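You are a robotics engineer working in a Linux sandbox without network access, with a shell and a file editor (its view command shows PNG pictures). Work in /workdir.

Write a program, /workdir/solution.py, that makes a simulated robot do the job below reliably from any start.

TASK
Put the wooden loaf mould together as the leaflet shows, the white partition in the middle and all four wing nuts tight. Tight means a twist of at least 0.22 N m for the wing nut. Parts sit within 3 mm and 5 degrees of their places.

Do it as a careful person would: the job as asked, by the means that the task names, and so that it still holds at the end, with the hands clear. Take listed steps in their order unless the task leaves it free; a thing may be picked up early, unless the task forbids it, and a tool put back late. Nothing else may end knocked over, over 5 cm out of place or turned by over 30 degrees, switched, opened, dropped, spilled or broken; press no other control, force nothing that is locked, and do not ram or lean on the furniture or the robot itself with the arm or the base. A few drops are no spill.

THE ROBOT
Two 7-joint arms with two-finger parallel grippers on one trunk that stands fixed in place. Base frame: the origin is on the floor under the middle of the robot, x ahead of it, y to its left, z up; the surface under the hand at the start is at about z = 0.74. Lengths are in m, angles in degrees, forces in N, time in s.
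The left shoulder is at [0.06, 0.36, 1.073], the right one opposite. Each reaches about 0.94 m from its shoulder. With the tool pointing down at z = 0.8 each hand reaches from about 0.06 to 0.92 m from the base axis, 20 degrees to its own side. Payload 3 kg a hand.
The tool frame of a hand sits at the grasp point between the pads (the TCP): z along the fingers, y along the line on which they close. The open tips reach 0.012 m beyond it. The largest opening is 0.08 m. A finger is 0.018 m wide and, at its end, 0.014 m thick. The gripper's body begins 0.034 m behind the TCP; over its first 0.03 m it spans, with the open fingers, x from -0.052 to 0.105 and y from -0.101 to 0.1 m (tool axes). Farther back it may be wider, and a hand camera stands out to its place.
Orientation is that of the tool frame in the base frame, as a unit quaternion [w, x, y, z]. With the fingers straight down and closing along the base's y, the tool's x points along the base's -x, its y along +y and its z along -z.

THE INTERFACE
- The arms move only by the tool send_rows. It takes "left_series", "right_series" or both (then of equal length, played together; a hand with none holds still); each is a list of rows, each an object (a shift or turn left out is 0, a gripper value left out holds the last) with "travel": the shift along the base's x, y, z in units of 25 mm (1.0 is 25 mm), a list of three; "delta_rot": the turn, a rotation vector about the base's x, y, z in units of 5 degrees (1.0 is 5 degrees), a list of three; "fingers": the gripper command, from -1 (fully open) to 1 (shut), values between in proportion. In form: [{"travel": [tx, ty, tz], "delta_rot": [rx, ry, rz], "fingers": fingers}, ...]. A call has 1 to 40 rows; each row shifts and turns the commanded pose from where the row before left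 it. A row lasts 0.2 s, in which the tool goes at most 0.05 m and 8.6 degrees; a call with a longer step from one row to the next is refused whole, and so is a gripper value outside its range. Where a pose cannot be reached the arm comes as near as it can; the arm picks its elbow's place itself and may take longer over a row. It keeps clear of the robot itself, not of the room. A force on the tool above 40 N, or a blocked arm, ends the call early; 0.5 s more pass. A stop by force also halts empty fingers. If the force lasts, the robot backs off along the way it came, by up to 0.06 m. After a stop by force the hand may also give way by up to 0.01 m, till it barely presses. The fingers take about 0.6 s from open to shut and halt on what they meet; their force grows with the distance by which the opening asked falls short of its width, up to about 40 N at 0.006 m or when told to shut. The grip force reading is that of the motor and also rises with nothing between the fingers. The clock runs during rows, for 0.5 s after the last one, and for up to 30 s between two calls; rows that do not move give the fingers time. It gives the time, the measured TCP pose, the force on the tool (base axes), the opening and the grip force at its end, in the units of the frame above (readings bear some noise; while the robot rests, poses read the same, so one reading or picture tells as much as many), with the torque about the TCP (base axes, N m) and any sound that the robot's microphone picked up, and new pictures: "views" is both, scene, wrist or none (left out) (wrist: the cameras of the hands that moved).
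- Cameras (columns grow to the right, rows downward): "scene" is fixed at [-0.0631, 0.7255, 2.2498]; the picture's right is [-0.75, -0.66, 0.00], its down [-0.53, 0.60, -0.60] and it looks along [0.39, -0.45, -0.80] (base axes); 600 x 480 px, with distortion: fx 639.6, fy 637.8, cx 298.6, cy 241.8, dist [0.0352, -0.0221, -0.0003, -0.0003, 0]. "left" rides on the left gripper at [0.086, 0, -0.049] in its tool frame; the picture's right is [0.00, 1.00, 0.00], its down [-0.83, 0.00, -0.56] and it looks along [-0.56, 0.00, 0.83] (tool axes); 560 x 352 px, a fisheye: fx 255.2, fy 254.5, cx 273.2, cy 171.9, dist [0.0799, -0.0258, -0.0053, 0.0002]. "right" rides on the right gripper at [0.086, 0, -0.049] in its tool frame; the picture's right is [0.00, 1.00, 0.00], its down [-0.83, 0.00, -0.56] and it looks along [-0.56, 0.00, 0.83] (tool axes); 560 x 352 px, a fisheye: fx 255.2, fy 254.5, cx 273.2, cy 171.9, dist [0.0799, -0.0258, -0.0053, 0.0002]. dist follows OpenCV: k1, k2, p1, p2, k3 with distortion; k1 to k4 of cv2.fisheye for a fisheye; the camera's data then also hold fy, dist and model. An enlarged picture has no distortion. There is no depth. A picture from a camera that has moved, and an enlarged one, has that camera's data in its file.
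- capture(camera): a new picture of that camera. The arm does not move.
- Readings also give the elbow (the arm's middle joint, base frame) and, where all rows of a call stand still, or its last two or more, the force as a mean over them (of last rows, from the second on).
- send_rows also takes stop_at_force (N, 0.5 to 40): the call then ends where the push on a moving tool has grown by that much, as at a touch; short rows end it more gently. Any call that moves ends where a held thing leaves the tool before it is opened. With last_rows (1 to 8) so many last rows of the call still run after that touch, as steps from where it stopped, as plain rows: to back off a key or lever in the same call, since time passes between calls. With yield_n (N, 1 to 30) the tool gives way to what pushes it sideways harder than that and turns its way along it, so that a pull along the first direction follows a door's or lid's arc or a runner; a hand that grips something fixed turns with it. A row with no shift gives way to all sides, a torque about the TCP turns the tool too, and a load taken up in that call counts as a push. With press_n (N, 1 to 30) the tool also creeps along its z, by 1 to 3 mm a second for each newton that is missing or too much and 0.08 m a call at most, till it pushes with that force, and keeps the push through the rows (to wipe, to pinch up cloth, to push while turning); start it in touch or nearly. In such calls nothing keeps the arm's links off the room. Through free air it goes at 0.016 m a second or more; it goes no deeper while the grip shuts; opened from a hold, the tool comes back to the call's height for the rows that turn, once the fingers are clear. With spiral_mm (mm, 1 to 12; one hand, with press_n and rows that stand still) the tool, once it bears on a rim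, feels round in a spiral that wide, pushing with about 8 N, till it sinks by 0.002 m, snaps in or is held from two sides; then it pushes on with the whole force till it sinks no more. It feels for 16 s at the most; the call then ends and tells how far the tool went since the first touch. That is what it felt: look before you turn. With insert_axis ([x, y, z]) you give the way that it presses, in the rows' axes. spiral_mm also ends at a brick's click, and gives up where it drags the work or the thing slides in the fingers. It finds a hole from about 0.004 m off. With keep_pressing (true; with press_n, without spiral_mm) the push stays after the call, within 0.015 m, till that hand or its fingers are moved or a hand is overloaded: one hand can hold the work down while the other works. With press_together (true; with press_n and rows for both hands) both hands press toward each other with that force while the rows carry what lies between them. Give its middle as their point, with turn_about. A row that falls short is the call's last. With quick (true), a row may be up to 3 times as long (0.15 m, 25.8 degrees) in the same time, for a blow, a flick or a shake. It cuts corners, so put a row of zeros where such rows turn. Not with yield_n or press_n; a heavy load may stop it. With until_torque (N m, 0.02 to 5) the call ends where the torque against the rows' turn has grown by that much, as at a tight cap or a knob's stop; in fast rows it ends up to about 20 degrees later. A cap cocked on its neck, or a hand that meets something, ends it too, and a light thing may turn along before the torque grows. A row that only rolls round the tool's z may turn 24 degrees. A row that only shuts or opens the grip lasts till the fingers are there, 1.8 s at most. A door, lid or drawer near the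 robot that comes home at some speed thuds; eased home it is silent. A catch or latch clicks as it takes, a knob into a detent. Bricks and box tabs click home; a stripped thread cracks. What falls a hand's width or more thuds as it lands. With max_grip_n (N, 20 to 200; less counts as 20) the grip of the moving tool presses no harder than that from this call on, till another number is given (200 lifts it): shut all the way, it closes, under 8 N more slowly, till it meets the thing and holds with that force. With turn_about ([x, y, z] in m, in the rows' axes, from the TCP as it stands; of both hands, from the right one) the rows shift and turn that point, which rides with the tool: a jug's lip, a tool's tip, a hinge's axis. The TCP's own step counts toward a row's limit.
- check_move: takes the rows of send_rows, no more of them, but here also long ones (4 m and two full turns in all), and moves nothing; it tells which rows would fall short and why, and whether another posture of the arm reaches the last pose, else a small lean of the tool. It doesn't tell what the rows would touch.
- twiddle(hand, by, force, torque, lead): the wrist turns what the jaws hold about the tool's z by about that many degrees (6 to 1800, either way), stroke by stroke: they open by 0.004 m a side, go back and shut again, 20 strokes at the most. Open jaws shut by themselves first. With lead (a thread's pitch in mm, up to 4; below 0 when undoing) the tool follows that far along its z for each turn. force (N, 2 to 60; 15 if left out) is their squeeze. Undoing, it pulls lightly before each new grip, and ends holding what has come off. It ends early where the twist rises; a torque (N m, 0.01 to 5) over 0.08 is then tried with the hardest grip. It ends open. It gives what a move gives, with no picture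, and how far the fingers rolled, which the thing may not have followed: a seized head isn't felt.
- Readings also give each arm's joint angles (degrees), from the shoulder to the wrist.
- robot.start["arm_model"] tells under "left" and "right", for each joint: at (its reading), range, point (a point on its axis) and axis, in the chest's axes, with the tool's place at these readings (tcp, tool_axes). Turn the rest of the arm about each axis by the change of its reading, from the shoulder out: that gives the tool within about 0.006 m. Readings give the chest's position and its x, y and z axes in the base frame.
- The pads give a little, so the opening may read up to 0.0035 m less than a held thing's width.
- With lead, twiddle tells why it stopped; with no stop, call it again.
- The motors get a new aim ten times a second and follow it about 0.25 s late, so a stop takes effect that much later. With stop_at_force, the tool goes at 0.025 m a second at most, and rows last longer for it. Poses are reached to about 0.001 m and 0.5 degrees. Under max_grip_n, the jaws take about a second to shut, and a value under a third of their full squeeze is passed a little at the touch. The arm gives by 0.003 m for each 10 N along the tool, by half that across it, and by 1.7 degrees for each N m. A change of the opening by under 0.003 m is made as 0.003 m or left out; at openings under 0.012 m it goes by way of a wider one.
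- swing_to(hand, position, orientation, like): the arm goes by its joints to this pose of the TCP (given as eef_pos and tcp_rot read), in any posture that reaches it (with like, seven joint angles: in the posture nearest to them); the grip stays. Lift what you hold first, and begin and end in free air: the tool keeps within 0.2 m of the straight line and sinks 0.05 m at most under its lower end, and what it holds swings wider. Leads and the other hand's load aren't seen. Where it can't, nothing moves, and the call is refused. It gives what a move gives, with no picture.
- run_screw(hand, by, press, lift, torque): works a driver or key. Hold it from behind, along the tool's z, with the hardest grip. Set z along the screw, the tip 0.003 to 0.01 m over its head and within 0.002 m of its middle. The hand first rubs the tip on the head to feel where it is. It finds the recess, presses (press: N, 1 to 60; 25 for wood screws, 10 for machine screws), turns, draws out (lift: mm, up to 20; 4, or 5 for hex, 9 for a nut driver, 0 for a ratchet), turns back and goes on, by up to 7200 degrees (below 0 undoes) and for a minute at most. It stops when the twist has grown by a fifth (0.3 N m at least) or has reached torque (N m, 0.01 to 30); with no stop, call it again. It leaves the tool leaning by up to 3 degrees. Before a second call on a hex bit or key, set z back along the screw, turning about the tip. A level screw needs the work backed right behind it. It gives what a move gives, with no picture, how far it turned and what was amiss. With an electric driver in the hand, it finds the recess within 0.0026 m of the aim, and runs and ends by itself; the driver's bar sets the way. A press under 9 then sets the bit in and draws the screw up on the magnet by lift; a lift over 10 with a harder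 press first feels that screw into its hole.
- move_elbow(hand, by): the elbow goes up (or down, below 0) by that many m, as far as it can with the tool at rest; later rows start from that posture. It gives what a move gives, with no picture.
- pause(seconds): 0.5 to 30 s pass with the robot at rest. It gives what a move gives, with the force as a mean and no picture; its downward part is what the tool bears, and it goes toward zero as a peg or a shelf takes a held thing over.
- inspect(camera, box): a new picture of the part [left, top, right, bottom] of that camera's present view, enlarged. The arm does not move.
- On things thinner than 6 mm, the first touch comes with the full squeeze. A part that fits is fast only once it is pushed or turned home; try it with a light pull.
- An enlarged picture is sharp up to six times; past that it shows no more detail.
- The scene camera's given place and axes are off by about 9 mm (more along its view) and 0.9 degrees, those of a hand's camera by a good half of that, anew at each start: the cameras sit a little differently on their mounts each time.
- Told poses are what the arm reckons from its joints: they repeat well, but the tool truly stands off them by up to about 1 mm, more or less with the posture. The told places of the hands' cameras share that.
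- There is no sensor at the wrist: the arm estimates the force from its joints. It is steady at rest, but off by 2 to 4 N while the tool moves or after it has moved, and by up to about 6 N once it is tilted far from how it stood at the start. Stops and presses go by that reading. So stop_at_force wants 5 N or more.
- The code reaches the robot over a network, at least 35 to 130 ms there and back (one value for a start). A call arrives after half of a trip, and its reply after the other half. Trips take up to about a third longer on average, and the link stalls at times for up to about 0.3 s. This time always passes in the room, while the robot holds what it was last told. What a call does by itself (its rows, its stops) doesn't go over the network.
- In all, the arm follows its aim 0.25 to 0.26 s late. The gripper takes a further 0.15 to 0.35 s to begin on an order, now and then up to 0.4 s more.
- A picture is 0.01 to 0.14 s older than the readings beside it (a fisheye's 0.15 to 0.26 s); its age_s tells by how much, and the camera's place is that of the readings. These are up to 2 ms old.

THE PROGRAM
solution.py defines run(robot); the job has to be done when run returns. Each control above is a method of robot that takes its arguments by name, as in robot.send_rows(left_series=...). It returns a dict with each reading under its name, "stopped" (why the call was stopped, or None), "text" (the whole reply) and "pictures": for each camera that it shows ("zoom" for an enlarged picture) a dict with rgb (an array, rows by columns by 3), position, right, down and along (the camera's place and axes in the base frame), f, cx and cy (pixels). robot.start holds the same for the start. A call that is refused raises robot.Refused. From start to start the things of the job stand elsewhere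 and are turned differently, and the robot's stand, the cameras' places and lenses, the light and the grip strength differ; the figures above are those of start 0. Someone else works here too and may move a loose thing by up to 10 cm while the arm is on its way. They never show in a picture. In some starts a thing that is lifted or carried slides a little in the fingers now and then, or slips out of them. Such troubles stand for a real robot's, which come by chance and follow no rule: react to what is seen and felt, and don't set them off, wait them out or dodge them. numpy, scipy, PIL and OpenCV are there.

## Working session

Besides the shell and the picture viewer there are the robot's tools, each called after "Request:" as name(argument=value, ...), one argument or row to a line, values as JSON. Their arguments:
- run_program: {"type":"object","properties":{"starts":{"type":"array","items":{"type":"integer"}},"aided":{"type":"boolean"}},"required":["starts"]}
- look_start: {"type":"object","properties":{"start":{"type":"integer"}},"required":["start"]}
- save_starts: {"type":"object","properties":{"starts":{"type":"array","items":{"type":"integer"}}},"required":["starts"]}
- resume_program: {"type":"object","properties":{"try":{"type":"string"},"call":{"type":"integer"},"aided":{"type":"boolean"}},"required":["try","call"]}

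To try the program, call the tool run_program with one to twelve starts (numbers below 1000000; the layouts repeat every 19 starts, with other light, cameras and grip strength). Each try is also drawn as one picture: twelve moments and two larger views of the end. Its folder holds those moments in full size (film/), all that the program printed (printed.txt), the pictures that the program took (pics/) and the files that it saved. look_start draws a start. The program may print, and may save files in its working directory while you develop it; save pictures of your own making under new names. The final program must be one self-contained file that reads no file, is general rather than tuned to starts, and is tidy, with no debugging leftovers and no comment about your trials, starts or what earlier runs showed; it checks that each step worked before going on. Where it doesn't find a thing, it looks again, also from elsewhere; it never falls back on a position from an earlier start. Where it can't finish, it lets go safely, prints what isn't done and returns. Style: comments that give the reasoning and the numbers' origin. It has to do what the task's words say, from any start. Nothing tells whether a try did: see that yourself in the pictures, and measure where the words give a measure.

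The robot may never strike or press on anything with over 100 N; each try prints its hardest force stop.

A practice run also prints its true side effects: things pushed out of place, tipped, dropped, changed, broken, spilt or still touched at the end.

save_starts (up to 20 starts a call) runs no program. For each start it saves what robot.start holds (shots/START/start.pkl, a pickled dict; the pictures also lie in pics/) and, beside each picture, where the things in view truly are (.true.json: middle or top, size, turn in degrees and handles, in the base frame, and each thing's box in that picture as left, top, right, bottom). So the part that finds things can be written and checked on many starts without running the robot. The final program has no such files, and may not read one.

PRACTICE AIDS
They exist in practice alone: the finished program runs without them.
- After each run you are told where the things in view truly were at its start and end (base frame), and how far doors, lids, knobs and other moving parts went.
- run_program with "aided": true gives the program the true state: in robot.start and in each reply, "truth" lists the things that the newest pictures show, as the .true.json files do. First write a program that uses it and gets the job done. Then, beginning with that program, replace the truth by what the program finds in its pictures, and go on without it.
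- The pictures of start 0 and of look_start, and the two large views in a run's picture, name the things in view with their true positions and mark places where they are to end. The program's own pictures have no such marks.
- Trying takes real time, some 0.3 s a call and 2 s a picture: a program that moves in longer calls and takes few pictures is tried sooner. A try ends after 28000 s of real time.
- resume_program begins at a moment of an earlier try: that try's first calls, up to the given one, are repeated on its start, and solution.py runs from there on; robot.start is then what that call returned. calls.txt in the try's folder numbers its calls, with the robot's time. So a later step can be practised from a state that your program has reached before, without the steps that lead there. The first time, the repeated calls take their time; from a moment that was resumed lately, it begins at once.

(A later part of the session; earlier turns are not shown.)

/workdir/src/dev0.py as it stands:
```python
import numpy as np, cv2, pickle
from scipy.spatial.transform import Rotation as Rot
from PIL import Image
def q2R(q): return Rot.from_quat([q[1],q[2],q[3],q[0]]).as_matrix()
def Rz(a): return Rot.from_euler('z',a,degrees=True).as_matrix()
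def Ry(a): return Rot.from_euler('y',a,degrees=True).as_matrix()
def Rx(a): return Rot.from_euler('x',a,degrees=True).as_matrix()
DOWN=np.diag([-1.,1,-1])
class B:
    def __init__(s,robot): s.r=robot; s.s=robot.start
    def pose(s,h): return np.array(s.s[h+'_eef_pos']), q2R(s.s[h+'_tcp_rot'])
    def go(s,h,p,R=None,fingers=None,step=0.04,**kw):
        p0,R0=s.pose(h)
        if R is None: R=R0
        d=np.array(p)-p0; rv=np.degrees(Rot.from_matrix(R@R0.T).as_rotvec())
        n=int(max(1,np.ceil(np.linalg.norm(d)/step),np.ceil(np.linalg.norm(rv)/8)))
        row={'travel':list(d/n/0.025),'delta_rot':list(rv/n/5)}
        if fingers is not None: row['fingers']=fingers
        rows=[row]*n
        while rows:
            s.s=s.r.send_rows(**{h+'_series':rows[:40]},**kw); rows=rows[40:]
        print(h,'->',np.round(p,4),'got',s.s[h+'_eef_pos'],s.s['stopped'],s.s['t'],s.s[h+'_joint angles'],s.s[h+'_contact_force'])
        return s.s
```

View /workdir/tmp/a.png

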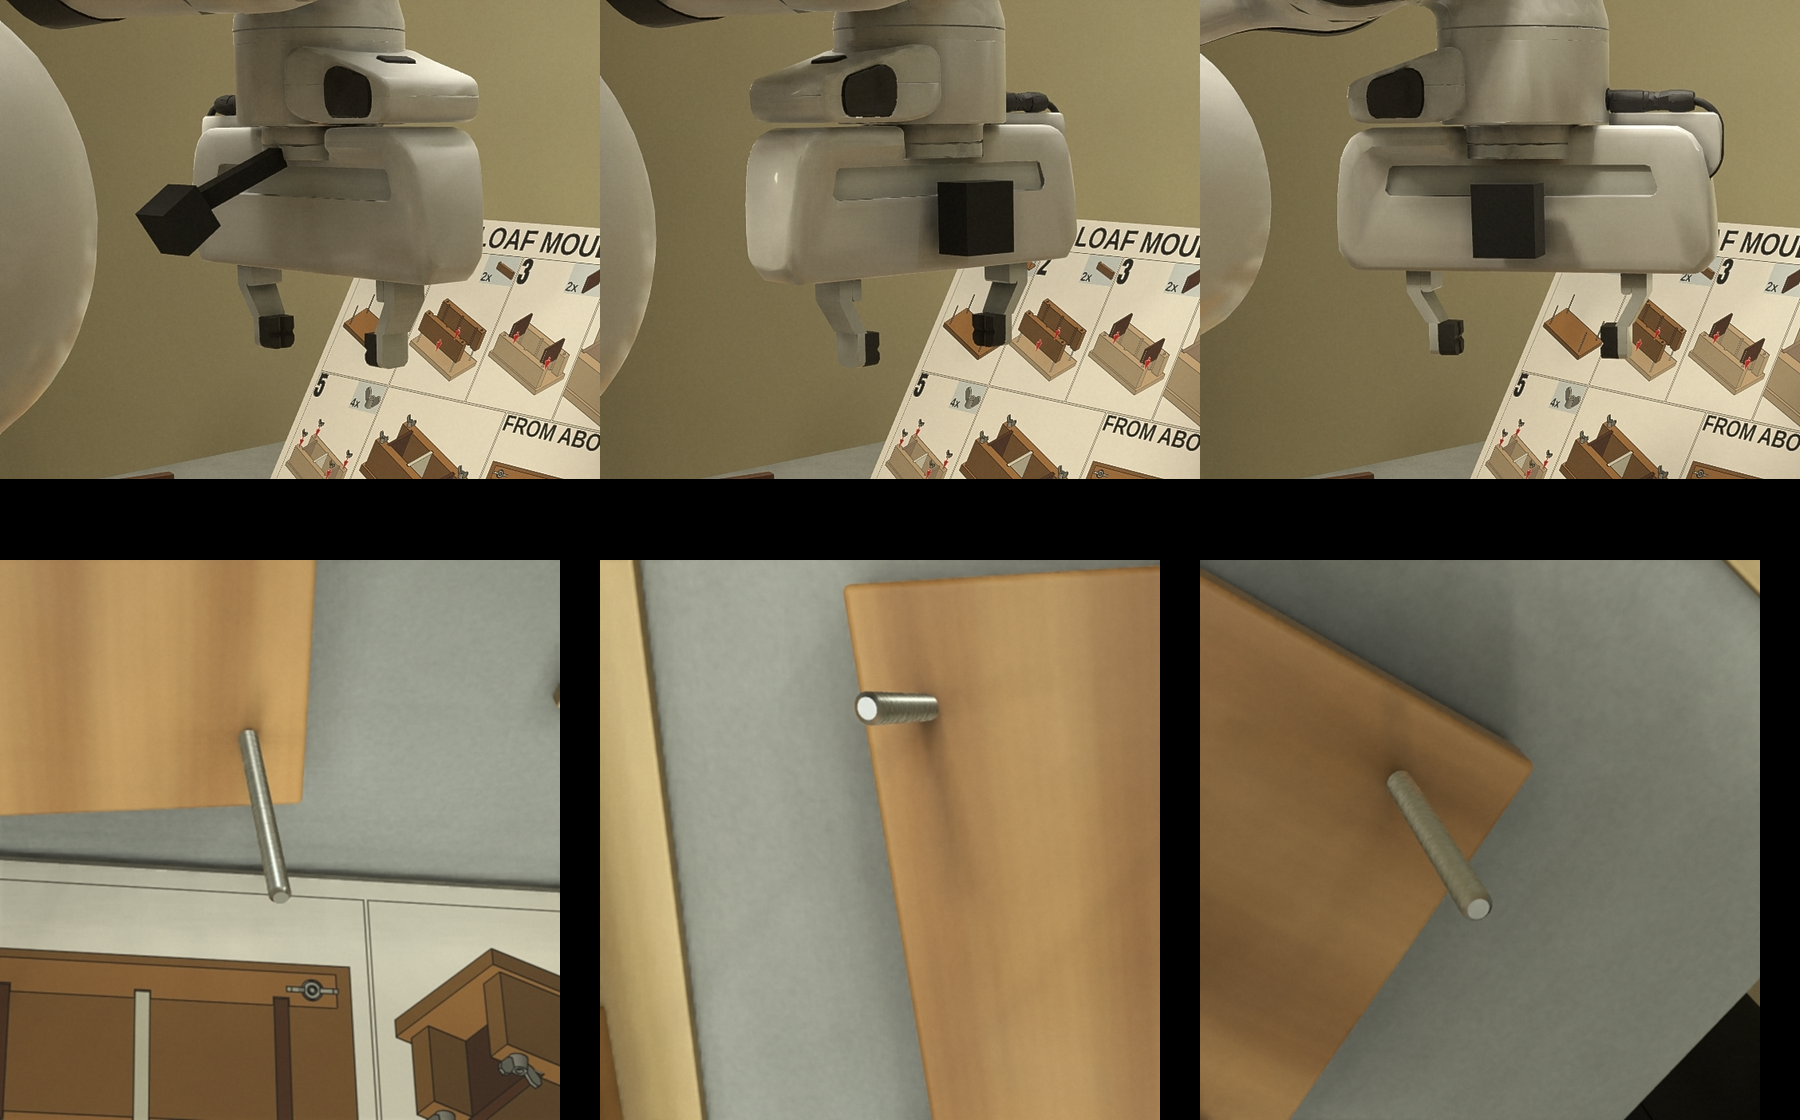

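View /workdir/tmp/b.png

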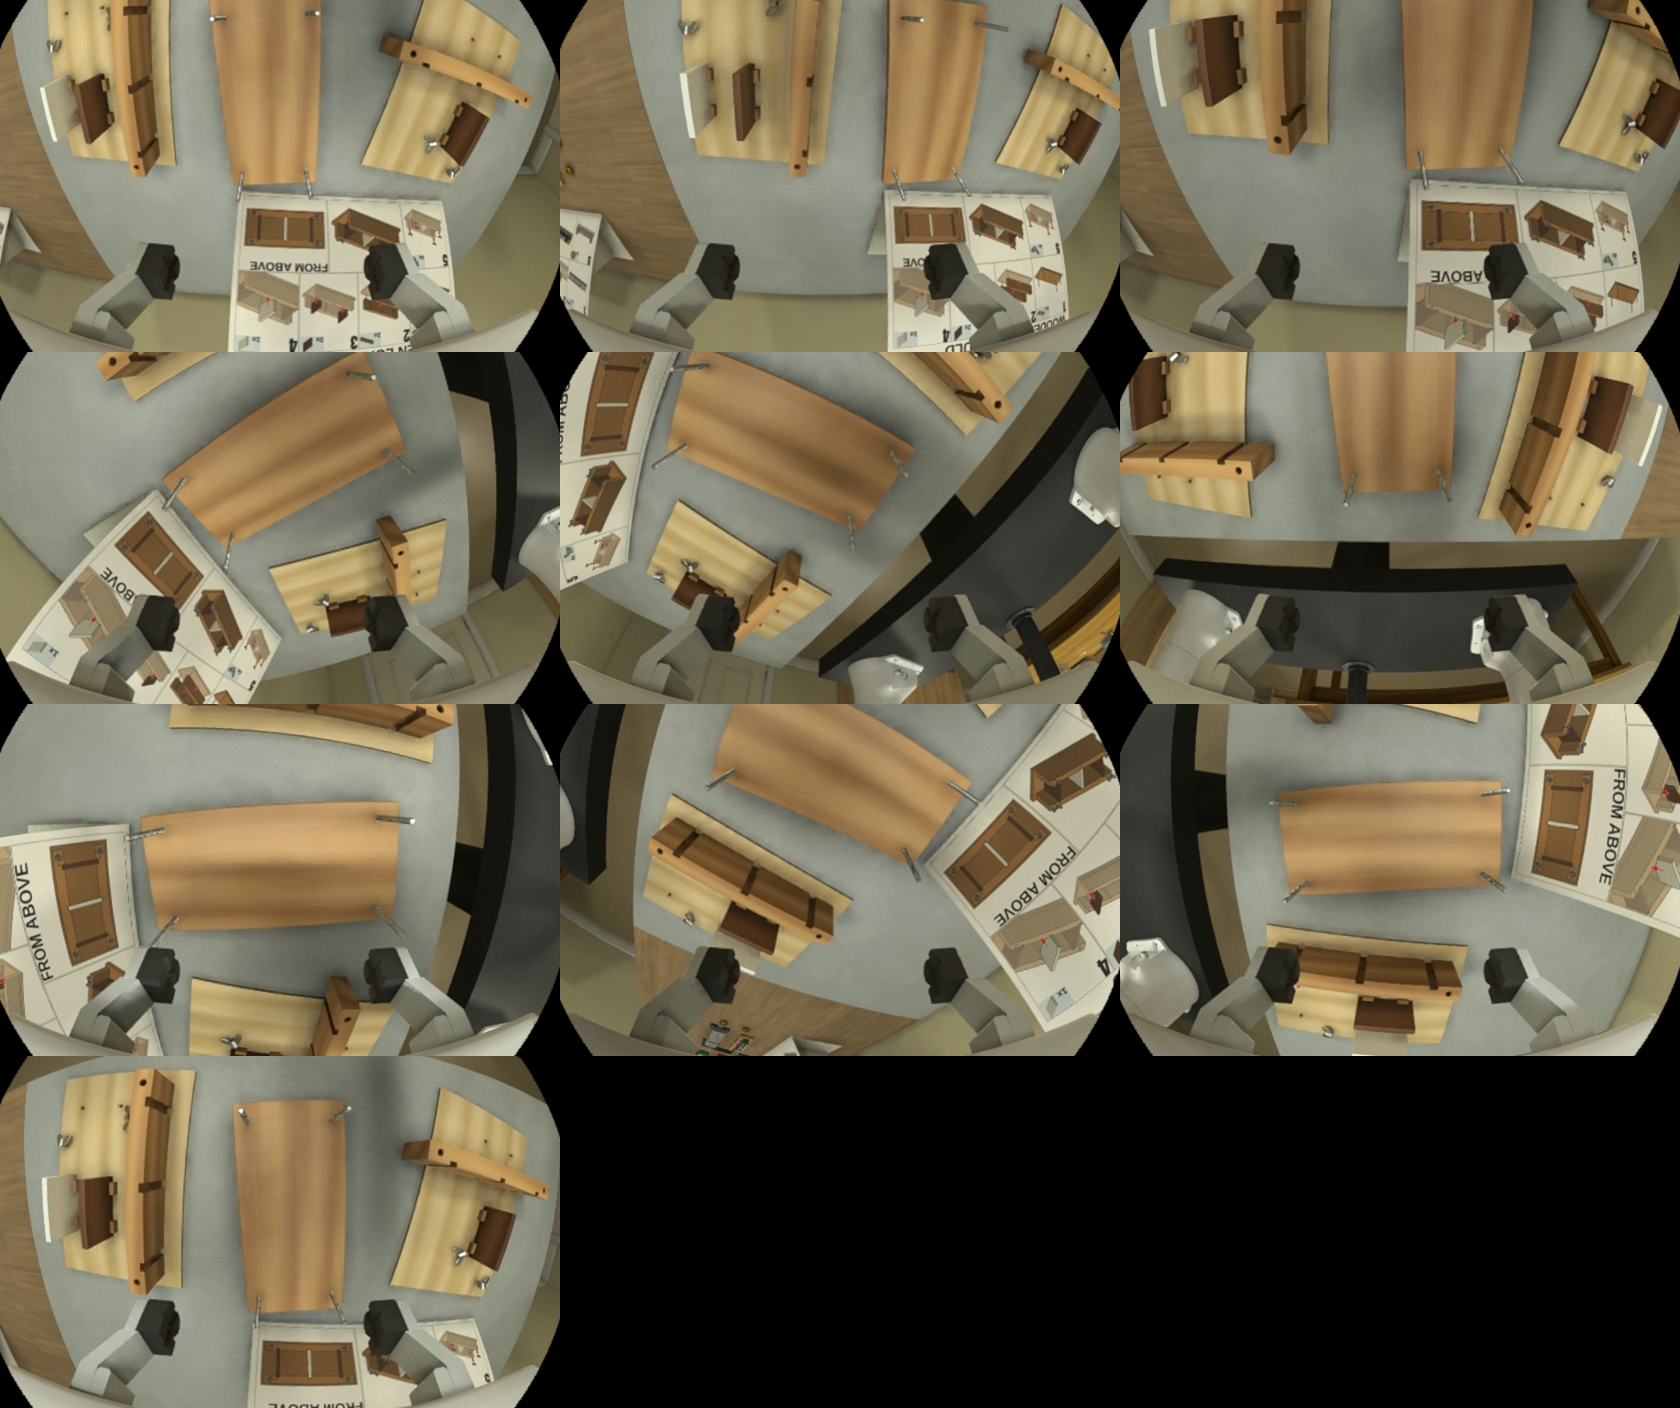

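```bash
cd /workdir; cat > src/cam.py <<'E'
class View:
    """One picture with its camera's pose, corrected by the mount's measured error."""
    def __init__(self, pic, fix=np.zeros(6)):
        self.pic = pic
        self.rgb = np.ascontiguousarray(pic['rgb'])
        self.h, self.w = self.rgb.shape[:2]
        self.f = np.array([pic['f'], pic.get('fy', pic['f'])], float)
        self.c = np.array([pic['cx'], pic['cy']], float)
        self.model = pic.get('model')
        self.k = np.array(pic.get('dist', np.zeros(5)), float)
        u, _, vt = np.linalg.svd(np.array([pic['right'], pic['down'], pic['along']], float).T)
        self.told = np.array(pic['position'], float), u @ vt
        self.correct(fix)

    def correct(self, fix):
        p, R = self.told
        self.p, self.R = p + R @ fix[:3], R @ Rot.from_rotvec(fix[3:]).as_matrix()
        return self

    def pixel(self, v):
        """Pixels of points given in the camera's own axes."""
        x, y, z = v[..., 0], v[..., 1], v[..., 2]
        k = self.k
        if self.model == 'fisheye':
            r = np.hypot(x, y) + 1e-12
            t = np.arctan2(r, z)
            t2 = np.minimum(t, 1.3) ** 2
            s = t * (1 + t2 * (k[0] + t2 * (k[1] + t2 * (k[2] + t2 * k[3])))) / r
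        else:
            s = 1 / np.maximum(z, 1e-4)
            if self.model == 'radial':
                r2 = np.minimum((x * x + y * y) * s * s, 1.0)
                s = s * (1 + r2 * (k[0] + r2 * k[1]))
        return np.stack([x * s * self.f[0] + self.c[0], y * s * self.f[1] + self.c[1]], -1)

    def project(self, X):
        return self.pixel((np.asarray(X) - self.p) @ self.R)

    def bearing(self, uv):
        """Unit rays of pixels in the camera's own axes."""
        m = (np.asarray(uv, float) - self.c) / self.f
        r = np.linalg.norm(m, axis=-1, keepdims=True) + 1e-12
        k = self.k
        if self.model == 'fisheye':
            t = r.copy()
            for _ in range(8):
                t2 = np.minimum(t, 1.3) ** 2
                t = r / (1 + t2 * (k[0] + t2 * (k[1] + t2 * (k[2] + t2 * k[3]))))
        else:
            t = r.copy()
            if self.model == 'radial':
                for _ in range(5):
                    t = r / (1 + t * t * (k[0] + t * t * k[1]))
            t = np.arctan(t)
        return np.concatenate([m / r * np.sin(t), np.cos(t)], -1)

    def ray(self, uv):
        return self.bearing(uv) @ self.R.T

    def on_plane(self, uv, z):
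        d = self.ray(uv)
        return self.p + d * ((z - self.p[2]) / d[..., 2:])
E
cat > tmp/t1.py <<'E'
exec(open('src/dev0.py').read()); exec(open('src/cam.py').read())
from scipy.optimize import least_squares
import time
recs=pickle.load(open('runs/005_start4/cal4.pkl','rb'))
V=[View(r['pic']) for r in recs]
sift=cv2.SIFT_create(contrastThreshold=0.02,enable_precise_upscale=True)
F=[]
for v in V:
    g=cv2.cvtColor(v.rgb,cv2.COLOR_RGB2GRAY)
    kp,de=sift.detectAndCompute(g,None)
    uv=np.array([k.pt for k in kp]); F.append((uv,de)); print(len(kp),end=' ')
M=[]
for i in range(len(V)):
    for j in range(i):
        m=cv2.BFMatcher().knnMatch(F[i][1],F[j][1],k=2)
        for a,b in m:
            if a.distance<0.75*b.distance: M.append((i,j,*F[i][0][a.queryIdx],*F[j][0][a.trainIdx]))
M=np.array(M); I=M[:,0].astype(int); J=M[:,1].astype(int)
bi=V[0].bearing(M[:,2:4]); bj=V[0].bearing(M[:,4:6])
def res(x,full=False):
    P=np.array([v.correct(x).p for v in V]); R=np.array([v.R for v in V])
    a=np.einsum('nij,nj->ni',R[I],bi); b=np.einsum('nij,nj->ni',R[J],bj); t=P[J]-P[I]
    n=np.cross(a,b); nn=np.linalg.norm(n,axis=1); gap=(t*n).sum(1)/nn
    da=(np.cross(t,b)*n).sum(1)/nn**2; db=(np.cross(t,a)*n).sum(1)/nn**2
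    e=gap/np.hypot(da,db)*255
    if full: return e,da,db,P[I]+a*da[:,None]
    return e
e,da,db,X=res(np.zeros(6),True)
ok=(np.abs(e)<10)&(da>0.15)&(db>0.15)&(X[:,2]>0.7)&(X[:,2]<1.03)
print(len(M),ok.sum())
I,J,bi,bj=I[ok],J[ok],bi[ok],bj[ok]
x=np.zeros(6)
for sc in (3,1,0.3):
    s=least_squares(res,x,loss='cauchy',f_scale=sc,x_scale=[1e-3]*3+[3e-3]*3); x=s.x
    print(np.round(x[:3]*1e3,2),np.round(np.degrees(x[3:]),3),np.median(np.abs(res(x))))
C=np.linalg.inv(s.jac.T@s.jac)*0.3**2; print(np.sqrt(np.diag(C))*[1e3,1e3,1e3,57,57,57])
e=res(x)
for i in range(len(V)):
    print(i,' '.join('%4d:%5.2f'%(((I==i)&(J==j)).sum(),np.median(e[(I==i)&(J==j)]) if ((I==i)&(J==j)).any() else 0) for j in range(i)))
np.save('tmp/fix4r.npy',x)
E
time python3 tmp/t1.py
```

```text
971 878 806 891 809 655 697 966 721 736 5324 2547
[-0.92 -0.41  0.55] [-0.278  0.703 -0.31 ] 0.43981569170190565
[-0.63 -0.3   0.62] [-0.266  0.647 -0.247] 0.43430903295170914
[-0.44 -0.28  0.68] [-0.252  0.589 -0.137] 0.4111035155300366
[0.13665877 0.14145358 0.17491713 0.01680829 0.02182719 0.02750252]
0 
1   99:-0.37
2  101: 0.71  102: 0.85
3   86: 0.12  111: 0.57  124:-0.84
4   36:-0.01   57: 0.44   80:-1.08  112:-0.21
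5   19:-0.29   15: 0.27    7: 0.65   12:-0.08   32: 0.11
6   36: 0.13   23: 0.03   45: 0.41   61: 0.36   41:-0.01   10:-0.73
7   98:-0.06   43:-0.25   91: 1.04   65: 0.16   24:-0.02   36:-0.14   80: 0.11
8   63: 0.44   22:-0.37   55: 0.57   41:-0.02   24:-0.14   26:-0.09   82:-0.40  135: 0.01
9  109:-0.10   46:-0.08   76: 0.77   54: 0.04   49:-0.09   28:-0.35   33:-0.17   35:-0.28   23: 0.12
real	0m1.191s
user	0m1.596s
sys	0m0.203s
```

```bash
cd /workdir; cat > tmp/t2.py <<'E'
exec(open('tmp/t1.py').read())
M=M[ok]; e=res(x); g=np.abs(e)<2.5
M=M[g]; I=I[g]; J=J[g]
N=len(V); f0=V[0].f.copy(); c0=V[0].c.copy(); k0=V[0].k.copy()
for mode in ('intr','views','both'):
    def r2(y,only=False):
        V[0].f=f0*(1+y[6:8]); V[0].c=c0+y[8:10]*255; V[0].k=k0+np.r_[y[10],0,0,0]
        bi=V[0].bearing(M[:,2:4]); bj=V[0].bearing(M[:,4:6])
        P=np.array([v.correct(y[:6]+y[11+6*n:17+6*n]).p for n,v in enumerate(V)]); R=np.array([v.R for v in V])
        a=np.einsum('nij,nj->ni',R[I],bi); b=np.einsum('nij,nj->ni',R[J],bj); t=P[J]-P[I]
        n=np.cross(a,b); nn=np.linalg.norm(n,axis=1); gap=(t*n).sum(1)/nn
        da=(np.cross(t,b)*n).sum(1)/nn**2; db=(np.cross(t,a)*n).sum(1)/nn**2
        e=gap/np.hypot(da,db)*255
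        if only: return e
        si=1e-6 if mode=='views' else 0.02; sv=1e-3 if mode=='intr' else 1
        return np.r_[np.sign(e)*np.sqrt(np.log1p((e/0.3)**2)),y[6:11]/si,y[11:]/np.tile([7e-4]*3+[2e-3]*3,N)/sv]
    s=least_squares(r2,np.r_[x,np.zeros(5+6*N)],x_scale=1e-3); y=s.x
    print(mode,np.round(y[:3]*1e3,2),np.round(np.degrees(y[3:6]),3),np.round(y[6:11],4),np.median(np.abs(r2(y,True))))
    if mode!='intr': print(np.round(y[11:].reshape(-1,6)*[1e3,1e3,1e3,57,57,57],2))
E
time python3 tmp/t2.py | tail -24
```

```text
9  109:-0.10   46:-0.08   76: 0.77   54: 0.04   49:-0.09   28:-0.35   33:-0.17   35:-0.28   23: 0.12
intr [-1.5  -6.76  2.51] [ 1.129  0.111 -0.277] [-0.0059 -0.0031 -0.0115 -0.0407  0.0005] 0.32130149110535366
views [-0.28  1.25 -0.73] [-0.136  0.572 -0.195] [ 0. -0.  0. -0. -0.] 0.13798184397796354
[[-0.18  0.5  -0.59  0.02  0.1  -0.11]
 [ 0.02  0.65 -0.13 -0.07  0.11  0.12]
 [ 0.43 -0.83 -0.37  0.12 -0.2  -0.03]
 [ 0.08 -0.38  0.16 -0.06  0.03 -0.1 ]
 [ 0.16  0.1   0.06 -0.01  0.04 -0.12]
 [-0.4   0.15 -0.21  0.02  0.05 -0.02]
 [-0.13 -0.77  0.21 -0.01 -0.1   0.2 ]
 [ 0.22  0.32 -0.   -0.01 -0.06  0.14]
 [-0.33 -0.24  0.39 -0.04  0.01  0.  ]
 [ 0.15  0.5   0.5   0.05  0.03 -0.09]]
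both [-0.33  1.59 -3.19] [-0.292  0.562 -0.184] [ 0.0082  0.0083 -0.0004  0.0028 -0.002 ] 0.13735080117464507
[[-0.19  0.32 -0.65 -0.01  0.05 -0.13]
 [ 0.15  0.69 -0.15 -0.06  0.18  0.12]
 [ 0.23 -0.75 -0.4   0.16 -0.13 -0.04]
 [ 0.14 -0.32  0.12 -0.06  0.02 -0.09]
 [ 0.12  0.16  0.14 -0.01 -0.01 -0.12]
 [-0.37  0.18 -0.3   0.06  0.06 -0.  ]
 [-0.17 -0.83  0.3  -0.03 -0.08  0.2 ]
 [ 0.31  0.28  0.03 -0.04 -0.1   0.14]
 [-0.31 -0.26  0.5  -0.07 -0.02  0.01]
 [ 0.09  0.53  0.42  0.05  0.02 -0.09]]
real	0m4.852s
user	0m9.215s
sys	0m0.093s
```

```bash
cd /workdir; cat > src/kin.py <<'E'
class Chain:
    """An arm's kinematics from robot.start['arm_model'], in the base frame."""
    def __init__(self, model, chest):
        self.at = np.radians(model['at'])
        self.low, self.high = np.radians(model['range']).T
        self.point = np.array(model['point']) + chest
        self.axis = np.array(model['axis']) / np.linalg.norm(model['axis'], axis=1)[:, None]
        self.K = np.array([np.cross(np.eye(3), a) for a in self.axis])
        self.tcp = np.array(model['tcp']) + chest
        u, _, vt = np.linalg.svd(np.array(model['tool_axes']).T)
        self.tool = u @ vt

    def fk(self, q):
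        """Tool place and axes, and each joint's point and axis."""
        d = (q - self.at)[:, None, None]
        turns = np.eye(3) + np.sin(d) * self.K + (1 - np.cos(d)) * (self.K @ self.K)
        R, t = np.eye(3), np.zeros(3)
        points, axes = np.empty((7, 3)), np.empty((7, 3))
        for i in range(7):
            points[i], axes[i] = R @ self.point[i] + t, R @ self.axis[i]
            R = R @ turns[i]
            t = points[i] - R @ self.point[i]
        return R @ self.tcp + t, R @ self.tool, points, axes

    def ik(self, q, p, R, rest=None, steps=60):
        """Joints nearest to q for this pose (drawn toward rest, if given), or None."""
        q = np.array(q, float)
        for i in range(steps):
            p0, R0, points, axes = self.fk(q)
            e = np.r_[p - p0, 0.3 * Rot.from_matrix(R @ R0.T).as_rotvec()]
            J = np.r_[np.cross(axes, p0 - points).T, 0.3 * axes.T]
            inv = J.T @ np.linalg.inv(J @ J.T + 2e-4 * np.eye(6))
            dq = inv @ e
            if rest is not None and i < steps - 15:
                pull = 0.3 * (rest - q) * [1, 1, 1, 1, 1, 1, 0]
                dq += pull - inv @ (J @ pull)
            elif np.abs(e).max() < 1e-4:
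                return q
            q = np.clip(q + dq / max(1, np.abs(dq).max() / 0.3), self.low, self.high)
        return None
E
cat src/dev0.py src/cam.py src/kin.py - > solution.py <<'E'
import time
def run(robot):
    b=B(robot); out=[]; t0=time.time()
    C={h:Chain(robot.start['arm_model'][h],np.array(robot.start['chest position'])) for h in ('left','right')}
    b.go('left',[0.45,0.42,1.05],DOWN)
    ch=C['right']; rest=np.radians([0,-10,0,130,0,58,0])
    c=np.array([0.521,-0.084,0.754])
    for yaw,off,z,tilt in [(0,(-0.03,0),1.05,0),(0,(-0.03,-0.15),1.05,0),(0,(0.05,-0.08),0.98,0),(60,(0,-0.03),1.0,0),(120,(-0.05,-0.03),1.0,0),(180,(-0.08,0),1.0,0),(90,(0,0),0.95,20),(-60,(0,-0.03),1.0,0),(-70,(0,-0.03),1.0,20),(0,(0.0,-0.03),1.0,20),(0,(-0.03,0),1.05,0)]:
        p=np.array([c[0]+off[0],c[1]+off[1],z]); R=Rz(yaw)@Ry(tilt)@DOWN
        q0=rest.copy(); q0[6]=np.radians(-yaw+20)
        q=ch.ik(q0,p,R,rest)
        qq=Rot.from_matrix(R).as_quat()
        r=robot.swing_to(hand='right',position=list(p),orientation=[qq[3],*qq[:3]],like=list(np.degrees(q)))
        print('want',np.round(p,4),np.round(np.degrees(q),1)); print(' got',r['right_eef_pos'],r['right_joint angles'],r['t'],r['stopped'],round(time.time()-t0,1))
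        r=robot.pause(seconds=1.0)
        pf,Rf,_,_=ch.fk(np.radians(r['right_joint angles']))
        print(' after',r['right_eef_pos'],'rot err',np.round(np.degrees(Rot.from_matrix(q2R(r['right_tcp_rot'])@R.T).as_rotvec()),2),'fk err',np.round(pf-r['right_eef_pos'],4),r['right_contact_force'],r['right_ft_torque'],round(time.time()-t0,1))
        b.s=r
        p=robot.capture(camera='right')['pictures']['right']
        out.append({'pic':p,'pos':r['right_eef_pos'],'q':r['right_tcp_rot'],'j':r['right_joint angles']})
    print(r['text'])
    pickle.dump(out,open('cal.pkl','wb'))
E
```

```text
(no output)
```

Request:
run_program(
  starts=[4,23,42],
)

```text
start 4: the program ran to its end; ended at 45 s after 34 calls; force stops 0; side effects: none; picture: runs/006_start4/film.png
truly, at the start (base frame, m): studded base board middle [0.521, -0.084, 0.786], turned 3.0 degrees; grooved side middle [0.447, 0.201, 0.779], turned -97.0 degrees; end wall middle [0.546, 0.231, 0.779], turned -101.0 degrees; grooved side middle [0.479, -0.268, 0.779], turned -6.0 degrees; end wall middle [0.511, -0.349, 0.779], turned -96.0 degrees; loaf partition middle [0.503, -0.418, 0.779], turned -96.0 degrees; wing nut middle [0.584, 0.19, 0.752], turned 23.0 degrees; wing nut middle [0.639, 0.266, 0.752], turned -80.0 degrees; wing nut middle [0.388, -0.308, 0.752], turned -6.0 degrees; wing nut middle [0.405, -0.43, 0.752], turned -98.0 degrees; left mould parts board middle [0.501, 0.209, 0.749], turned -101.0 degrees; right mould parts board middle [0.472, -0.34, 0.749], turned -96.0 degrees; loaf mould leaflet middle [0.801, 0.065, 0.873], turned -94.0 degrees
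truly, at the end (base frame, m): studded base board middle [0.521, -0.084, 0.786], turned 3.0 degrees; grooved side middle [0.447, 0.201, 0.779], turned -97.0 degrees; end wall middle [0.546, 0.231, 0.779], turned -101.0 degrees; grooved side middle [0.479, -0.268, 0.779], turned -6.0 degrees; end wall middle [0.511, -0.349, 0.779], turned -96.0 degrees; loaf partition middle [0.503, -0.418, 0.779], turned -96.0 degrees; wing nut middle [0.584, 0.19, 0.752], turned 23.0 degrees; wing nut middle [0.639, 0.266, 0.752], turned -80.0 degrees; wing nut middle [0.388, -0.308, 0.752], turned -6.0 degrees; wing nut middle [0.405, -0.43, 0.752], turned -98.0 degrees; left mould parts board middle [0.501, 0.209, 0.749], turned -101.0 degrees; right mould parts board middle [0.472, -0.34, 0.749], turned -96.0 degrees; loaf mould leaflet middle [0.801, 0.065, 0.873], turned -94.0 degrees
]
 got [0.4411, -0.0836, 1.0002] [21.1, -8.0, 14.7, 138.8, 2.5, 48.9, -146.2] 22.7 None 28.6
 after [0.4411, -0.0838, 1.0001] rot err [-0.11 -0.11  0.11] fk err [ 0.0001 -0.0002  0.0001] [0.2, -0.9, 1.1] [-0.08, -0.17, 0.34] 30.3
want [ 0.521 -0.084  0.95 ] [ 22.3  13.6  13.9 118.7 -21.9  62.2 -41.2]
 got [0.521, -0.0844, 0.9494] [23.3, 13.6, 12.8, 118.5, -21.4, 62.4, -41.5] 27.7 None 34.7
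 after [0.521, -0.0844, 0.9496] rot err [-0.03  0.33  0.02] fk err [0.     0.0002 0.0003] [-0.1, 1.1, 0.7] [-0.08, -0.03, 0.03] 36.6
want [ 0.521 -0.114  1.   ] [ 14.1   0.7  14.  128.9  -0.2  50.4  88.2]
 got [0.5207, -0.1146, 1.0004] [23.2, 0.5, 4.9, 129.1, -0.2, 50.2, 88.5] 33.3 None 41.4
 after [0.5207, -0.1143, 1.0002] rot err [-0.02 -0.26 -0.1 ] fk err [-0.0002  0.0009  0.0002] [0.5, -0.1, -0.1] [-0.17, 0.0, -0.06] 43.1
want [ 0.521 -0.114  1.   ] [ 11.3   0.8  11.7 129.7  25.7  51.4  76.4]
 got [0.5212, -0.1139, 1.0002] [20.3, 0.7, 2.6, 129.7, 26.0, 51.4, 76.1] 36.5 None 45.9
 after [0.5211, -0.114, 1.0002] rot err [ 0.02 -0.08  0.15] fk err [ 0.0002 -0.0004  0.0003] [-0.7, -0.3, -1.0] [0.03, -0.15, 0.14] 47.3
want [ 0.521 -0.114  1.   ] [ 12.9  10.7  12.9 113.7   6.5  74.1  23.2]
 got [0.5207, -0.1144, 0.9998] [14.1, 10.5, 11.6, 113.9, 6.7, 74.0, 23.0] 40.4 None 50.4
 after [0.5208, -0.1144, 0.9997] rot err [-0.02 -0.08 -0.11] fk err [-0.0004 -0.0002 -0.0003] [-1.1, 0.5, -0.5] [-0.07, -0.09, 0.17] 52.1
want [ 0.491 -0.084  1.05 ] [ 16.   -5.   16.3 127.4   1.7  57.4  31.4]
 got [0.4912, -0.0845, 1.0497] [17.8, -4.9, 14.5, 127.5, 1.4, 57.2, 31.6] 43.4 None 54.3
 after [0.4913, -0.0844, 1.0498] rot err [0.   0.11 0.  ] fk err [-0.0001 -0.0001  0.0001] [1.4, 0.0, -0.2] [-0.08, -0.09, 0.08] 55.5
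t: 45.0
left_eef_pos: [0.4493, 0.4201, 1.0496]
left_tcp_rot: [0.0, 0.0, 1.0, 0.0]
left_contact_force: [-1.8, -0.7, -0.2]
left_mean force: [-1.7, -0.68, -0.28]
left_ft_torque: [0.01, -0.27, 0.08]
left_opening: 0.0799
left_finger_force: 0.1
left_joint angles: [1.9, -26.0, -10.2, 148.1, -5.3, 57.7, -4.5]
left_elbow: [-0.0052, 0.377, 1.3931]
right_eef_pos: [0.4913, -0.0844, 1.0498]
right_tcp_rot: [-0.001, 0.0, 1.0, 0.0]
right_contact_force: [1.4, 0.0, -0.2]
right_mean force: [1.38, 0.04, -0.14]
right_ft_torque: [-0.08, -0.09, 0.08]
right_opening: 0.0799
right_finger_force: 0.1
right_joint angles: [17.8, -4.9, 14.5, 127.4, 1.5, 57.4, 31.5]
right_elbow: [0.1041, -0.3239, 1.3948]
chest position: [-0.0001, -0.0, 1.0731]
chest axes: [[1.0, 0.0, 0.0], [0.0, 1.0, 0.0], [0.0, 0.0, 1.0]]

start 23: the program ran to its end; ended at 46 s after 34 calls; force stops 0; side effects: none; picture: runs/006_start23/film.png
truly, at the start (base frame, m): studded base board middle [0.521, -0.084, 0.786], turned 3.0 degrees; grooved side middle [0.447, 0.201, 0.779], turned -97.0 degrees; end wall middle [0.546, 0.231, 0.779], turned -101.0 degrees; grooved side middle [0.479, -0.268, 0.779], turned -6.0 degrees; end wall middle [0.511, -0.349, 0.779], turned -96.0 degrees; loaf partition middle [0.503, -0.418, 0.779], turned -96.0 degrees; wing nut middle [0.584, 0.19, 0.752], turned 23.0 degrees; wing nut middle [0.639, 0.266, 0.752], turned -80.0 degrees; wing nut middle [0.388, -0.308, 0.752], turned -6.0 degrees; wing nut middle [0.405, -0.43, 0.752], turned -98.0 degrees; right mould parts board middle [0.472, -0.34, 0.749], turned -96.0 degrees; loaf mould leaflet middle [0.801, 0.065, 0.873], turned -94.0 degrees; left mould parts board middle [0.501, 0.209, 0.749], turned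 -101.0 degrees
truly, at the end (base frame, m): studded base board middle [0.521, -0.084, 0.786], turned 3.0 degrees; grooved side middle [0.447, 0.201, 0.779], turned -97.0 degrees; end wall middle [0.546, 0.231, 0.779], turned -101.0 degrees; grooved side middle [0.479, -0.268, 0.779], turned -6.0 degrees; end wall middle [0.511, -0.349, 0.779], turned -96.0 degrees; loaf partition middle [0.503, -0.418, 0.779], turned -96.0 degrees; wing nut middle [0.584, 0.19, 0.752], turned 23.0 degrees; wing nut middle [0.639, 0.266, 0.752], turned -80.0 degrees; wing nut middle [0.388, -0.308, 0.752], turned -6.0 degrees; wing nut middle [0.405, -0.43, 0.752], turned -98.0 degrees; left mould parts board middle [0.501, 0.209, 0.749], turned -101.0 degrees; right mould parts board middle [0.472, -0.34, 0.749], turned -96.0 degrees; loaf mould leaflet middle [0.801, 0.065, 0.873], turned -94.0 degrees
.9    3.3   49.  -146.5]
 got [0.4412, -0.084, 1.0003] [19.9, -8.1, 15.9, 138.8, 2.9, 49.0, -146.2] 23.4 None 28.9
 after [0.4413, -0.0841, 1.0001] rot err [ 0.    0.   -0.23] fk err [ 0.0008 -0.0005  0.0005] [0.0, -1.2, 0.8] [0.22, -0.02, 0.08] 30.5
want [ 0.521 -0.084  0.95 ] [ 22.3  13.5  13.9 118.7 -21.9  62.2 -41.1]
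 got [0.5209, -0.0838, 0.9503] [22.2, 13.5, 14.0, 118.7, -21.8, 62.2, -41.3] 28.5 None 35.5
 after [0.5208, -0.0839, 0.9503] rot err [0.05 0.12 0.23] fk err [ 0.0008 -0.001  -0.    ] [0.0, 0.2, 1.5] [-0.12, -0.14, 0.16] 37.2
want [ 0.521 -0.114  1.   ] [ 14.1   0.6  14.  129.   -0.2  50.4  88.3]
 got [0.5211, -0.114, 0.9997] [22.2, 0.7, 5.9, 128.8, 0.0, 50.6, 88.2] 34.1 None 42.0
 after [0.5211, -0.1138, 0.9997] rot err [ 0.06  0.1  -0.  ] fk err [ 0.0002 -0.      0.0007] [1.1, -0.9, 1.0] [0.03, -0.03, 0.21] 43.7
want [ 0.521 -0.114  1.   ] [ 11.3   0.7  11.7 129.7  25.7  51.4  76.5]
 got [0.5214, -0.1139, 1.0] [19.3, 0.8, 3.7, 129.5, 25.9, 51.6, 76.5] 37.3 None 46.4
 after [0.5213, -0.1138, 0.9999] rot err [-0.02  0.13 -0.13] fk err [0.0002 0.0004 0.0001] [0.2, -2.0, 0.0] [0.13, -0.1, 0.13] 47.6
want [ 0.521 -0.114  1.   ] [ 12.9  10.6  12.9 113.7   6.5  74.1  23.2]
 got [0.521, -0.1141, 1.0] [13.3, 10.5, 12.5, 113.8, 6.5, 74.0, 23.0] 41.1 None 50.9
 after [0.5209, -0.1142, 0.9997] rot err [ 0.02 -0.08  0.11] fk err [ 0.0002 -0.      0.0007] [1.6, 0.0, 0.2] [0.13, -0.02, 0.19] 52.5
want [ 0.491 -0.084  1.05 ] [ 16.1  -5.   16.3 127.4   1.7  57.3  31.4]
 got [0.4908, -0.0847, 1.0502] [17.0, -4.9, 15.4, 127.3, 1.4, 57.6, 31.4] 44.1 None 54.7
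 after [0.4909, -0.0846, 1.0502] rot err [-0.11  0.23  0.23] fk err [ 0.0001 -0.0004 -0.    ] [0.0, -0.8, 0.6] [0.06, -0.21, 0.1] 55.8
t: 45.8
left_eef_pos: [0.4498, 0.42, 1.05]
left_tcp_rot: [0.001, 0.002, 1.0, 0.0]
left_contact_force: [0.9, 0.5, -1.1]
left_mean force: [0.82, 0.46, -1.11]
left_ft_torque: [0.01, -0.01, -0.1]
left_opening: 0.08
left_finger_force: 0.0
left_joint angles: [0.5, -25.9, -8.9, 148.1, -4.6, 57.5, -5.2]
left_elbow: [-0.005, 0.3731, 1.393]
right_eef_pos: [0.4909, -0.0846, 1.0502]
right_tcp_rot: [-0.002, -0.002, 1.0, -0.001]
right_contact_force: [0.0, -0.8, 0.6]
right_mean force: [0.04, -0.74, 0.57]
right_ft_torque: [0.06, -0.21, 0.1]
right_opening: 0.08
right_finger_force: 0.1
right_joint angles: [17.0, -4.9, 15.3, 127.3, 1.5, 57.7, 31.3]
right_elbow: [0.104, -0.324, 1.3952]
chest position: [0.0002, -0.0002, 1.0731]
chest axes: [[1.0, 0.0, 0.0], [0.0, 1.0, 0.0], [0.0, 0.0, 1.0]]

start 42: the program ran to its end; ended at 46 s after 34 calls; force stops 0; side effects: none; picture: runs/006_start42/film.png
truly, at the start (base frame, m): studded base board middle [0.521, -0.084, 0.786], turned 3.0 degrees; grooved side middle [0.447, 0.201, 0.779], turned -97.0 degrees; end wall middle [0.546, 0.231, 0.779], turned -101.0 degrees; grooved side middle [0.48, -0.268, 0.779], turned -6.0 degrees; end wall middle [0.511, -0.349, 0.779], turned -96.0 degrees; loaf partition middle [0.504, -0.418, 0.779], turned -96.0 degrees; wing nut middle [0.583, 0.191, 0.752], turned 23.0 degrees; wing nut middle [0.639, 0.266, 0.752], turned -80.0 degrees; wing nut middle [0.388, -0.308, 0.752], turned -6.0 degrees; wing nut middle [0.405, -0.43, 0.752], turned -98.0 degrees; right mould parts board middle [0.472, -0.339, 0.749], turned -96.0 degrees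; loaf mould leaflet middle [0.801, 0.065, 0.873], turned -94.0 degrees; left mould parts board middle [0.501, 0.21, 0.749], turned -101.0 degrees
truly, at the end (base frame, m): studded base board middle [0.521, -0.084, 0.786], turned 3.0 degrees; grooved side middle [0.447, 0.201, 0.779], turned -97.0 degrees; end wall middle [0.546, 0.231, 0.779], turned -101.0 degrees; grooved side middle [0.48, -0.268, 0.779], turned -6.0 degrees; end wall middle [0.511, -0.349, 0.779], turned -96.0 degrees; loaf partition middle [0.504, -0.418, 0.779], turned -96.0 degrees; wing nut middle [0.583, 0.191, 0.752], turned 23.0 degrees; wing nut middle [0.639, 0.266, 0.752], turned -80.0 degrees; wing nut middle [0.388, -0.308, 0.752], turned -6.0 degrees; wing nut middle [0.405, -0.43, 0.752], turned -98.0 degrees; left mould parts board middle [0.501, 0.21, 0.749], turned -101.0 degrees; right mould parts board middle [0.472, -0.339, 0.749], turned -96.0 degrees; loaf mould leaflet middle [0.801, 0.065, 0.873], turned -94.0 degrees
 3.3   49.  -146.6]
 got [0.4411, -0.0842, 1.0004] [21.7, -8.1, 14.0, 139.0, 3.0, 48.8, -146.3] 23.5 None 28.1
 after [0.4412, -0.0843, 1.0004] rot err [ 0.34  0.11 -0.34] fk err [-0.0002  0.0001 -0.0005] [2.2, 0.5, -0.4] [-0.11, 0.33, -0.11] 29.7
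want [ 0.521 -0.084  0.95 ] [ 22.3  13.5  13.9 118.7 -21.9  62.2 -41.2]
 got [0.5213, -0.0837, 0.9504] [23.8, 13.4, 12.3, 118.7, -21.3, 62.0, -41.6] 28.5 None 34.3
 after [0.5214, -0.084, 0.9502] rot err [0.21 0.09 0.07] fk err [ 0.0002 -0.0004  0.0002] [0.7, -1.4, 0.9] [0.07, 0.08, -0.06] 35.9
want [ 0.521 -0.114  1.   ] [ 14.1   0.6  14.  129.   -0.2  50.4  88.2]
 got [0.521, -0.1142, 1.0001] [19.6, 0.6, 8.5, 129.0, -0.4, 50.3, 88.3] 34.0 None 41.2
 after [0.521, -0.1141, 1.0] rot err [-0.16 -0.04  0.25] fk err [-0.0005  0.0005  0.    ] [2.6, 0.0, 0.1] [-0.13, 0.34, -0.16] 42.5
want [ 0.521 -0.114  1.   ] [ 11.3   0.8  11.6 129.7  25.7  51.4  76.4]
 got [0.5212, -0.114, 1.0003] [16.7, 0.8, 6.3, 129.6, 25.6, 51.4, 76.3] 37.2 None 45.6
 after [0.5212, -0.1142, 1.0002] rot err [0.   0.09 0.12] fk err [0.0002 0.0003 0.0006] [2.4, 1.1, 0.0] [-0.03, 0.25, 0.12] 47.0
want [ 0.521 -0.114  1.   ] [ 12.9  10.6  12.9 113.7   6.5  74.1  23.2]
 got [0.5212, -0.1139, 1.0001] [16.6, 10.5, 9.0, 113.7, 7.0, 74.1, 22.7] 40.9 None 50.2
 after [0.5211, -0.1139, 1.0002] rot err [-0.13 -0.19 -0.09] fk err [ 0.0001 -0.0002 -0.0003] [1.2, 1.2, -1.0] [-0.17, 0.18, -0.07] 51.5
want [ 0.491 -0.084  1.05 ] [ 16.   -5.   16.3 127.4   1.7  57.3  31.4]
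 got [0.4908, -0.0838, 1.0497] [20.4, -4.7, 12.1, 127.3, 1.0, 57.6, 32.0] 43.9 None 54.0
 after [0.4911, -0.0839, 1.0496] rot err [-0.23  0.23 -0.11] fk err [-0.0004  0.0004  0.0001] [2.2, 0.1, -0.3] [-0.04, 0.34, 0.05] 55.3
t: 45.5
left_eef_pos: [0.4499, 0.4194, 1.0495]
left_tcp_rot: [0.0, 0.001, 1.0, 0.001]
left_contact_force: [-1.0, 0.2, -0.7]
left_mean force: [-1.04, 0.19, -0.67]
left_ft_torque: [0.0, 0.1, 0.42]
left_opening: 0.08
left_finger_force: 0.0
left_joint angles: [-1.1, -25.7, -7.3, 148.0, -3.8, 57.6, -5.7]
left_elbow: [-0.0039, 0.3689, 1.393]
right_eef_pos: [0.4911, -0.0839, 1.0496]
right_tcp_rot: [-0.002, 0.001, 1.0, -0.002]
right_contact_force: [2.2, 0.1, -0.3]
right_mean force: [2.29, 0.05, -0.26]
right_ft_torque: [-0.04, 0.34, 0.05]
right_opening: 0.08
right_finger_force: 0.0
right_joint angles: [20.4, -4.7, 12.1, 127.2, 1.1, 57.7, 31.9]
right_elbow: [0.1051, -0.3251, 1.395]
chest position: [-0.0, 0.0001, 1.073]
chest axes: [[1.0, 0.0, 0.0], [0.0, 1.0, 0.0], [0.0, 0.0, 1.0]]
```

```bash
cd /workdir; ls runs
```

```text
002_start1
003_start1
004_start4
005_start4
006_start23
006_start4
006_start42
```

```bash
cd /workdir; for s in 4 23 42; do sed -e "s#runs/005_start4/cal4.pkl#runs/006_start$s/cal.pkl#" tmp/t1.py > tmp/t1b.py; sed -e 's#tmp/t1.py#tmp/t1b.py#' tmp/t2.py > tmp/t2b.py; python3 tmp/t2b.py | grep -E -A11 "^views|^intr" | grep -v "^--" | head -14;  python3 tmp/t2b.py | grep -E "^both"; python3 tmp/t1b.py | sed -n 4p; done
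```

```text
intr [-0.28  1.94 -1.86] [-0.21   0.413 -0.166] [ 0.0018  0.0018 -0.0027 -0.0002 -0.0013] 0.1474640530014029
views [ 0.04  2.35 -1.57] [-0.154  0.516 -0.166] [ 0. -0. -0.  0. -0.] 0.1358410943191325
[[-0.57  0.12 -0.12  0.02  0.08 -0.02]
 [-0.04 -0.26 -0.04 -0.02  0.01  0.02]
 [ 0.1  -0.08 -0.09  0.01 -0.01  0.02]
 [ 0.05  0.08 -0.1  -0.01  0.03 -0.01]
 [ 0.08  0.06  0.05  0.02  0.01  0.01]
 [-0.16 -0.02  0.14  0.   -0.    0.04]
 [ 0.17  0.12  0.12  0.03 -0.07  0.02]
 [ 0.63  0.17 -0.12  0.02 -0.08 -0.03]
 [ 0.08 -0.21 -0.04 -0.03 -0.01 -0.  ]
 [-0.3   0.05  0.04  0.01  0.05 -0.01]
 [-0.04 -0.03  0.16 -0.04 -0.   -0.04]]
both [ 0.1  2.9 -3. ] [-0.369  0.517 -0.155] [ 0.005   0.0047  0.0002  0.0045 -0.0021] 0.13306536845103187
[-0.04  2.09 -1.49] [-0.184  0.527 -0.162] 0.15482758689212836
intr [4.43 0.02 7.16] [-0.041  0.141  0.007] [ 0.003   0.0028 -0.0019  0.0006 -0.0013] 0.16643697358922593
views [4.49 0.04 7.57] [ 0.007  0.272 -0.073] [ 0. -0.  0. -0. -0.] 0.15052083944406644
[[ 0.2  -0.24  0.09 -0.05  0.   -0.01]
 [-0.16  0.06  0.   -0.01 -0.01  0.01]
 [ 0.14  0.04 -0.23 -0.   -0.03  0.04]
 [-0.02 -0.08 -0.03 -0.01  0.02 -0.02]
 [ 0.41  0.07 -0.02  0.01 -0.02 -0.02]
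 [-0.19 -0.23 -0.16 -0.03 -0.03  0.04]
 [ 0.01  0.14  0.02  0.04 -0.03 -0.  ]
 [-0.14  0.11  0.07  0.01  0.03 -0.01]
 [ 0.04 -0.21  0.04 -0.03 -0.04 -0.01]
 [-0.33  0.03  0.02  0.04  0.03  0.01]
 [ 0.03  0.31  0.2   0.03  0.06 -0.02]]
both [4.59 0.43 5.58] [-0.183  0.34  -0.083] [ 0.0061  0.006   0.0014  0.0031 -0.0026] 0.14731390085790208
[4.63 0.02 7.99] [0.01  0.217 0.018] 0.1778934936017256
intr [ 4.15 -2.33 -8.11] [-0.124 -0.281 -0.286] [ 0.0012  0.001  -0.0014 -0.0035 -0.0009] 0.1815827988833763
views [ 4.27 -1.38 -8.31] [-0.175 -0.23  -0.261] [ 0. -0. -0. -0. -0.] 0.16343208359678393
[[-0.32 -0.25  0.09 -0.07  0.05 -0.04]
 [-0.16 -0.17  0.09 -0.04  0.   -0.  ]
 [ 0.19 -0.21 -0.19  0.   -0.07  0.02]
 [ 0.25 -0.01 -0.23  0.    0.01  0.04]
 [-0.05 -0.    0.    0.    0.01  0.01]
 [-0.2  -0.02 -0.02  0.03  0.    0.03]
 [ 0.04 -0.18  0.24 -0.01 -0.02  0.01]
 [ 0.08 -0.1   0.04 -0.01  0.   -0.03]
 [ 0.04  0.02  0.19  0.02 -0.   -0.03]
 [ 0.05 -0.   -0.08 -0.   -0.02 -0.01]
 [ 0.07  0.94 -0.13  0.07  0.02  0.02]]
both [  4.18  -1.18 -10.43] [-0.297 -0.271 -0.273] [ 0.0065  0.0063 -0.0011  0.0015 -0.0024] 0.16077090475704905
[ 4.28 -1.75 -7.84] [-0.239 -0.226 -0.275] 0.19547197919740683
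```

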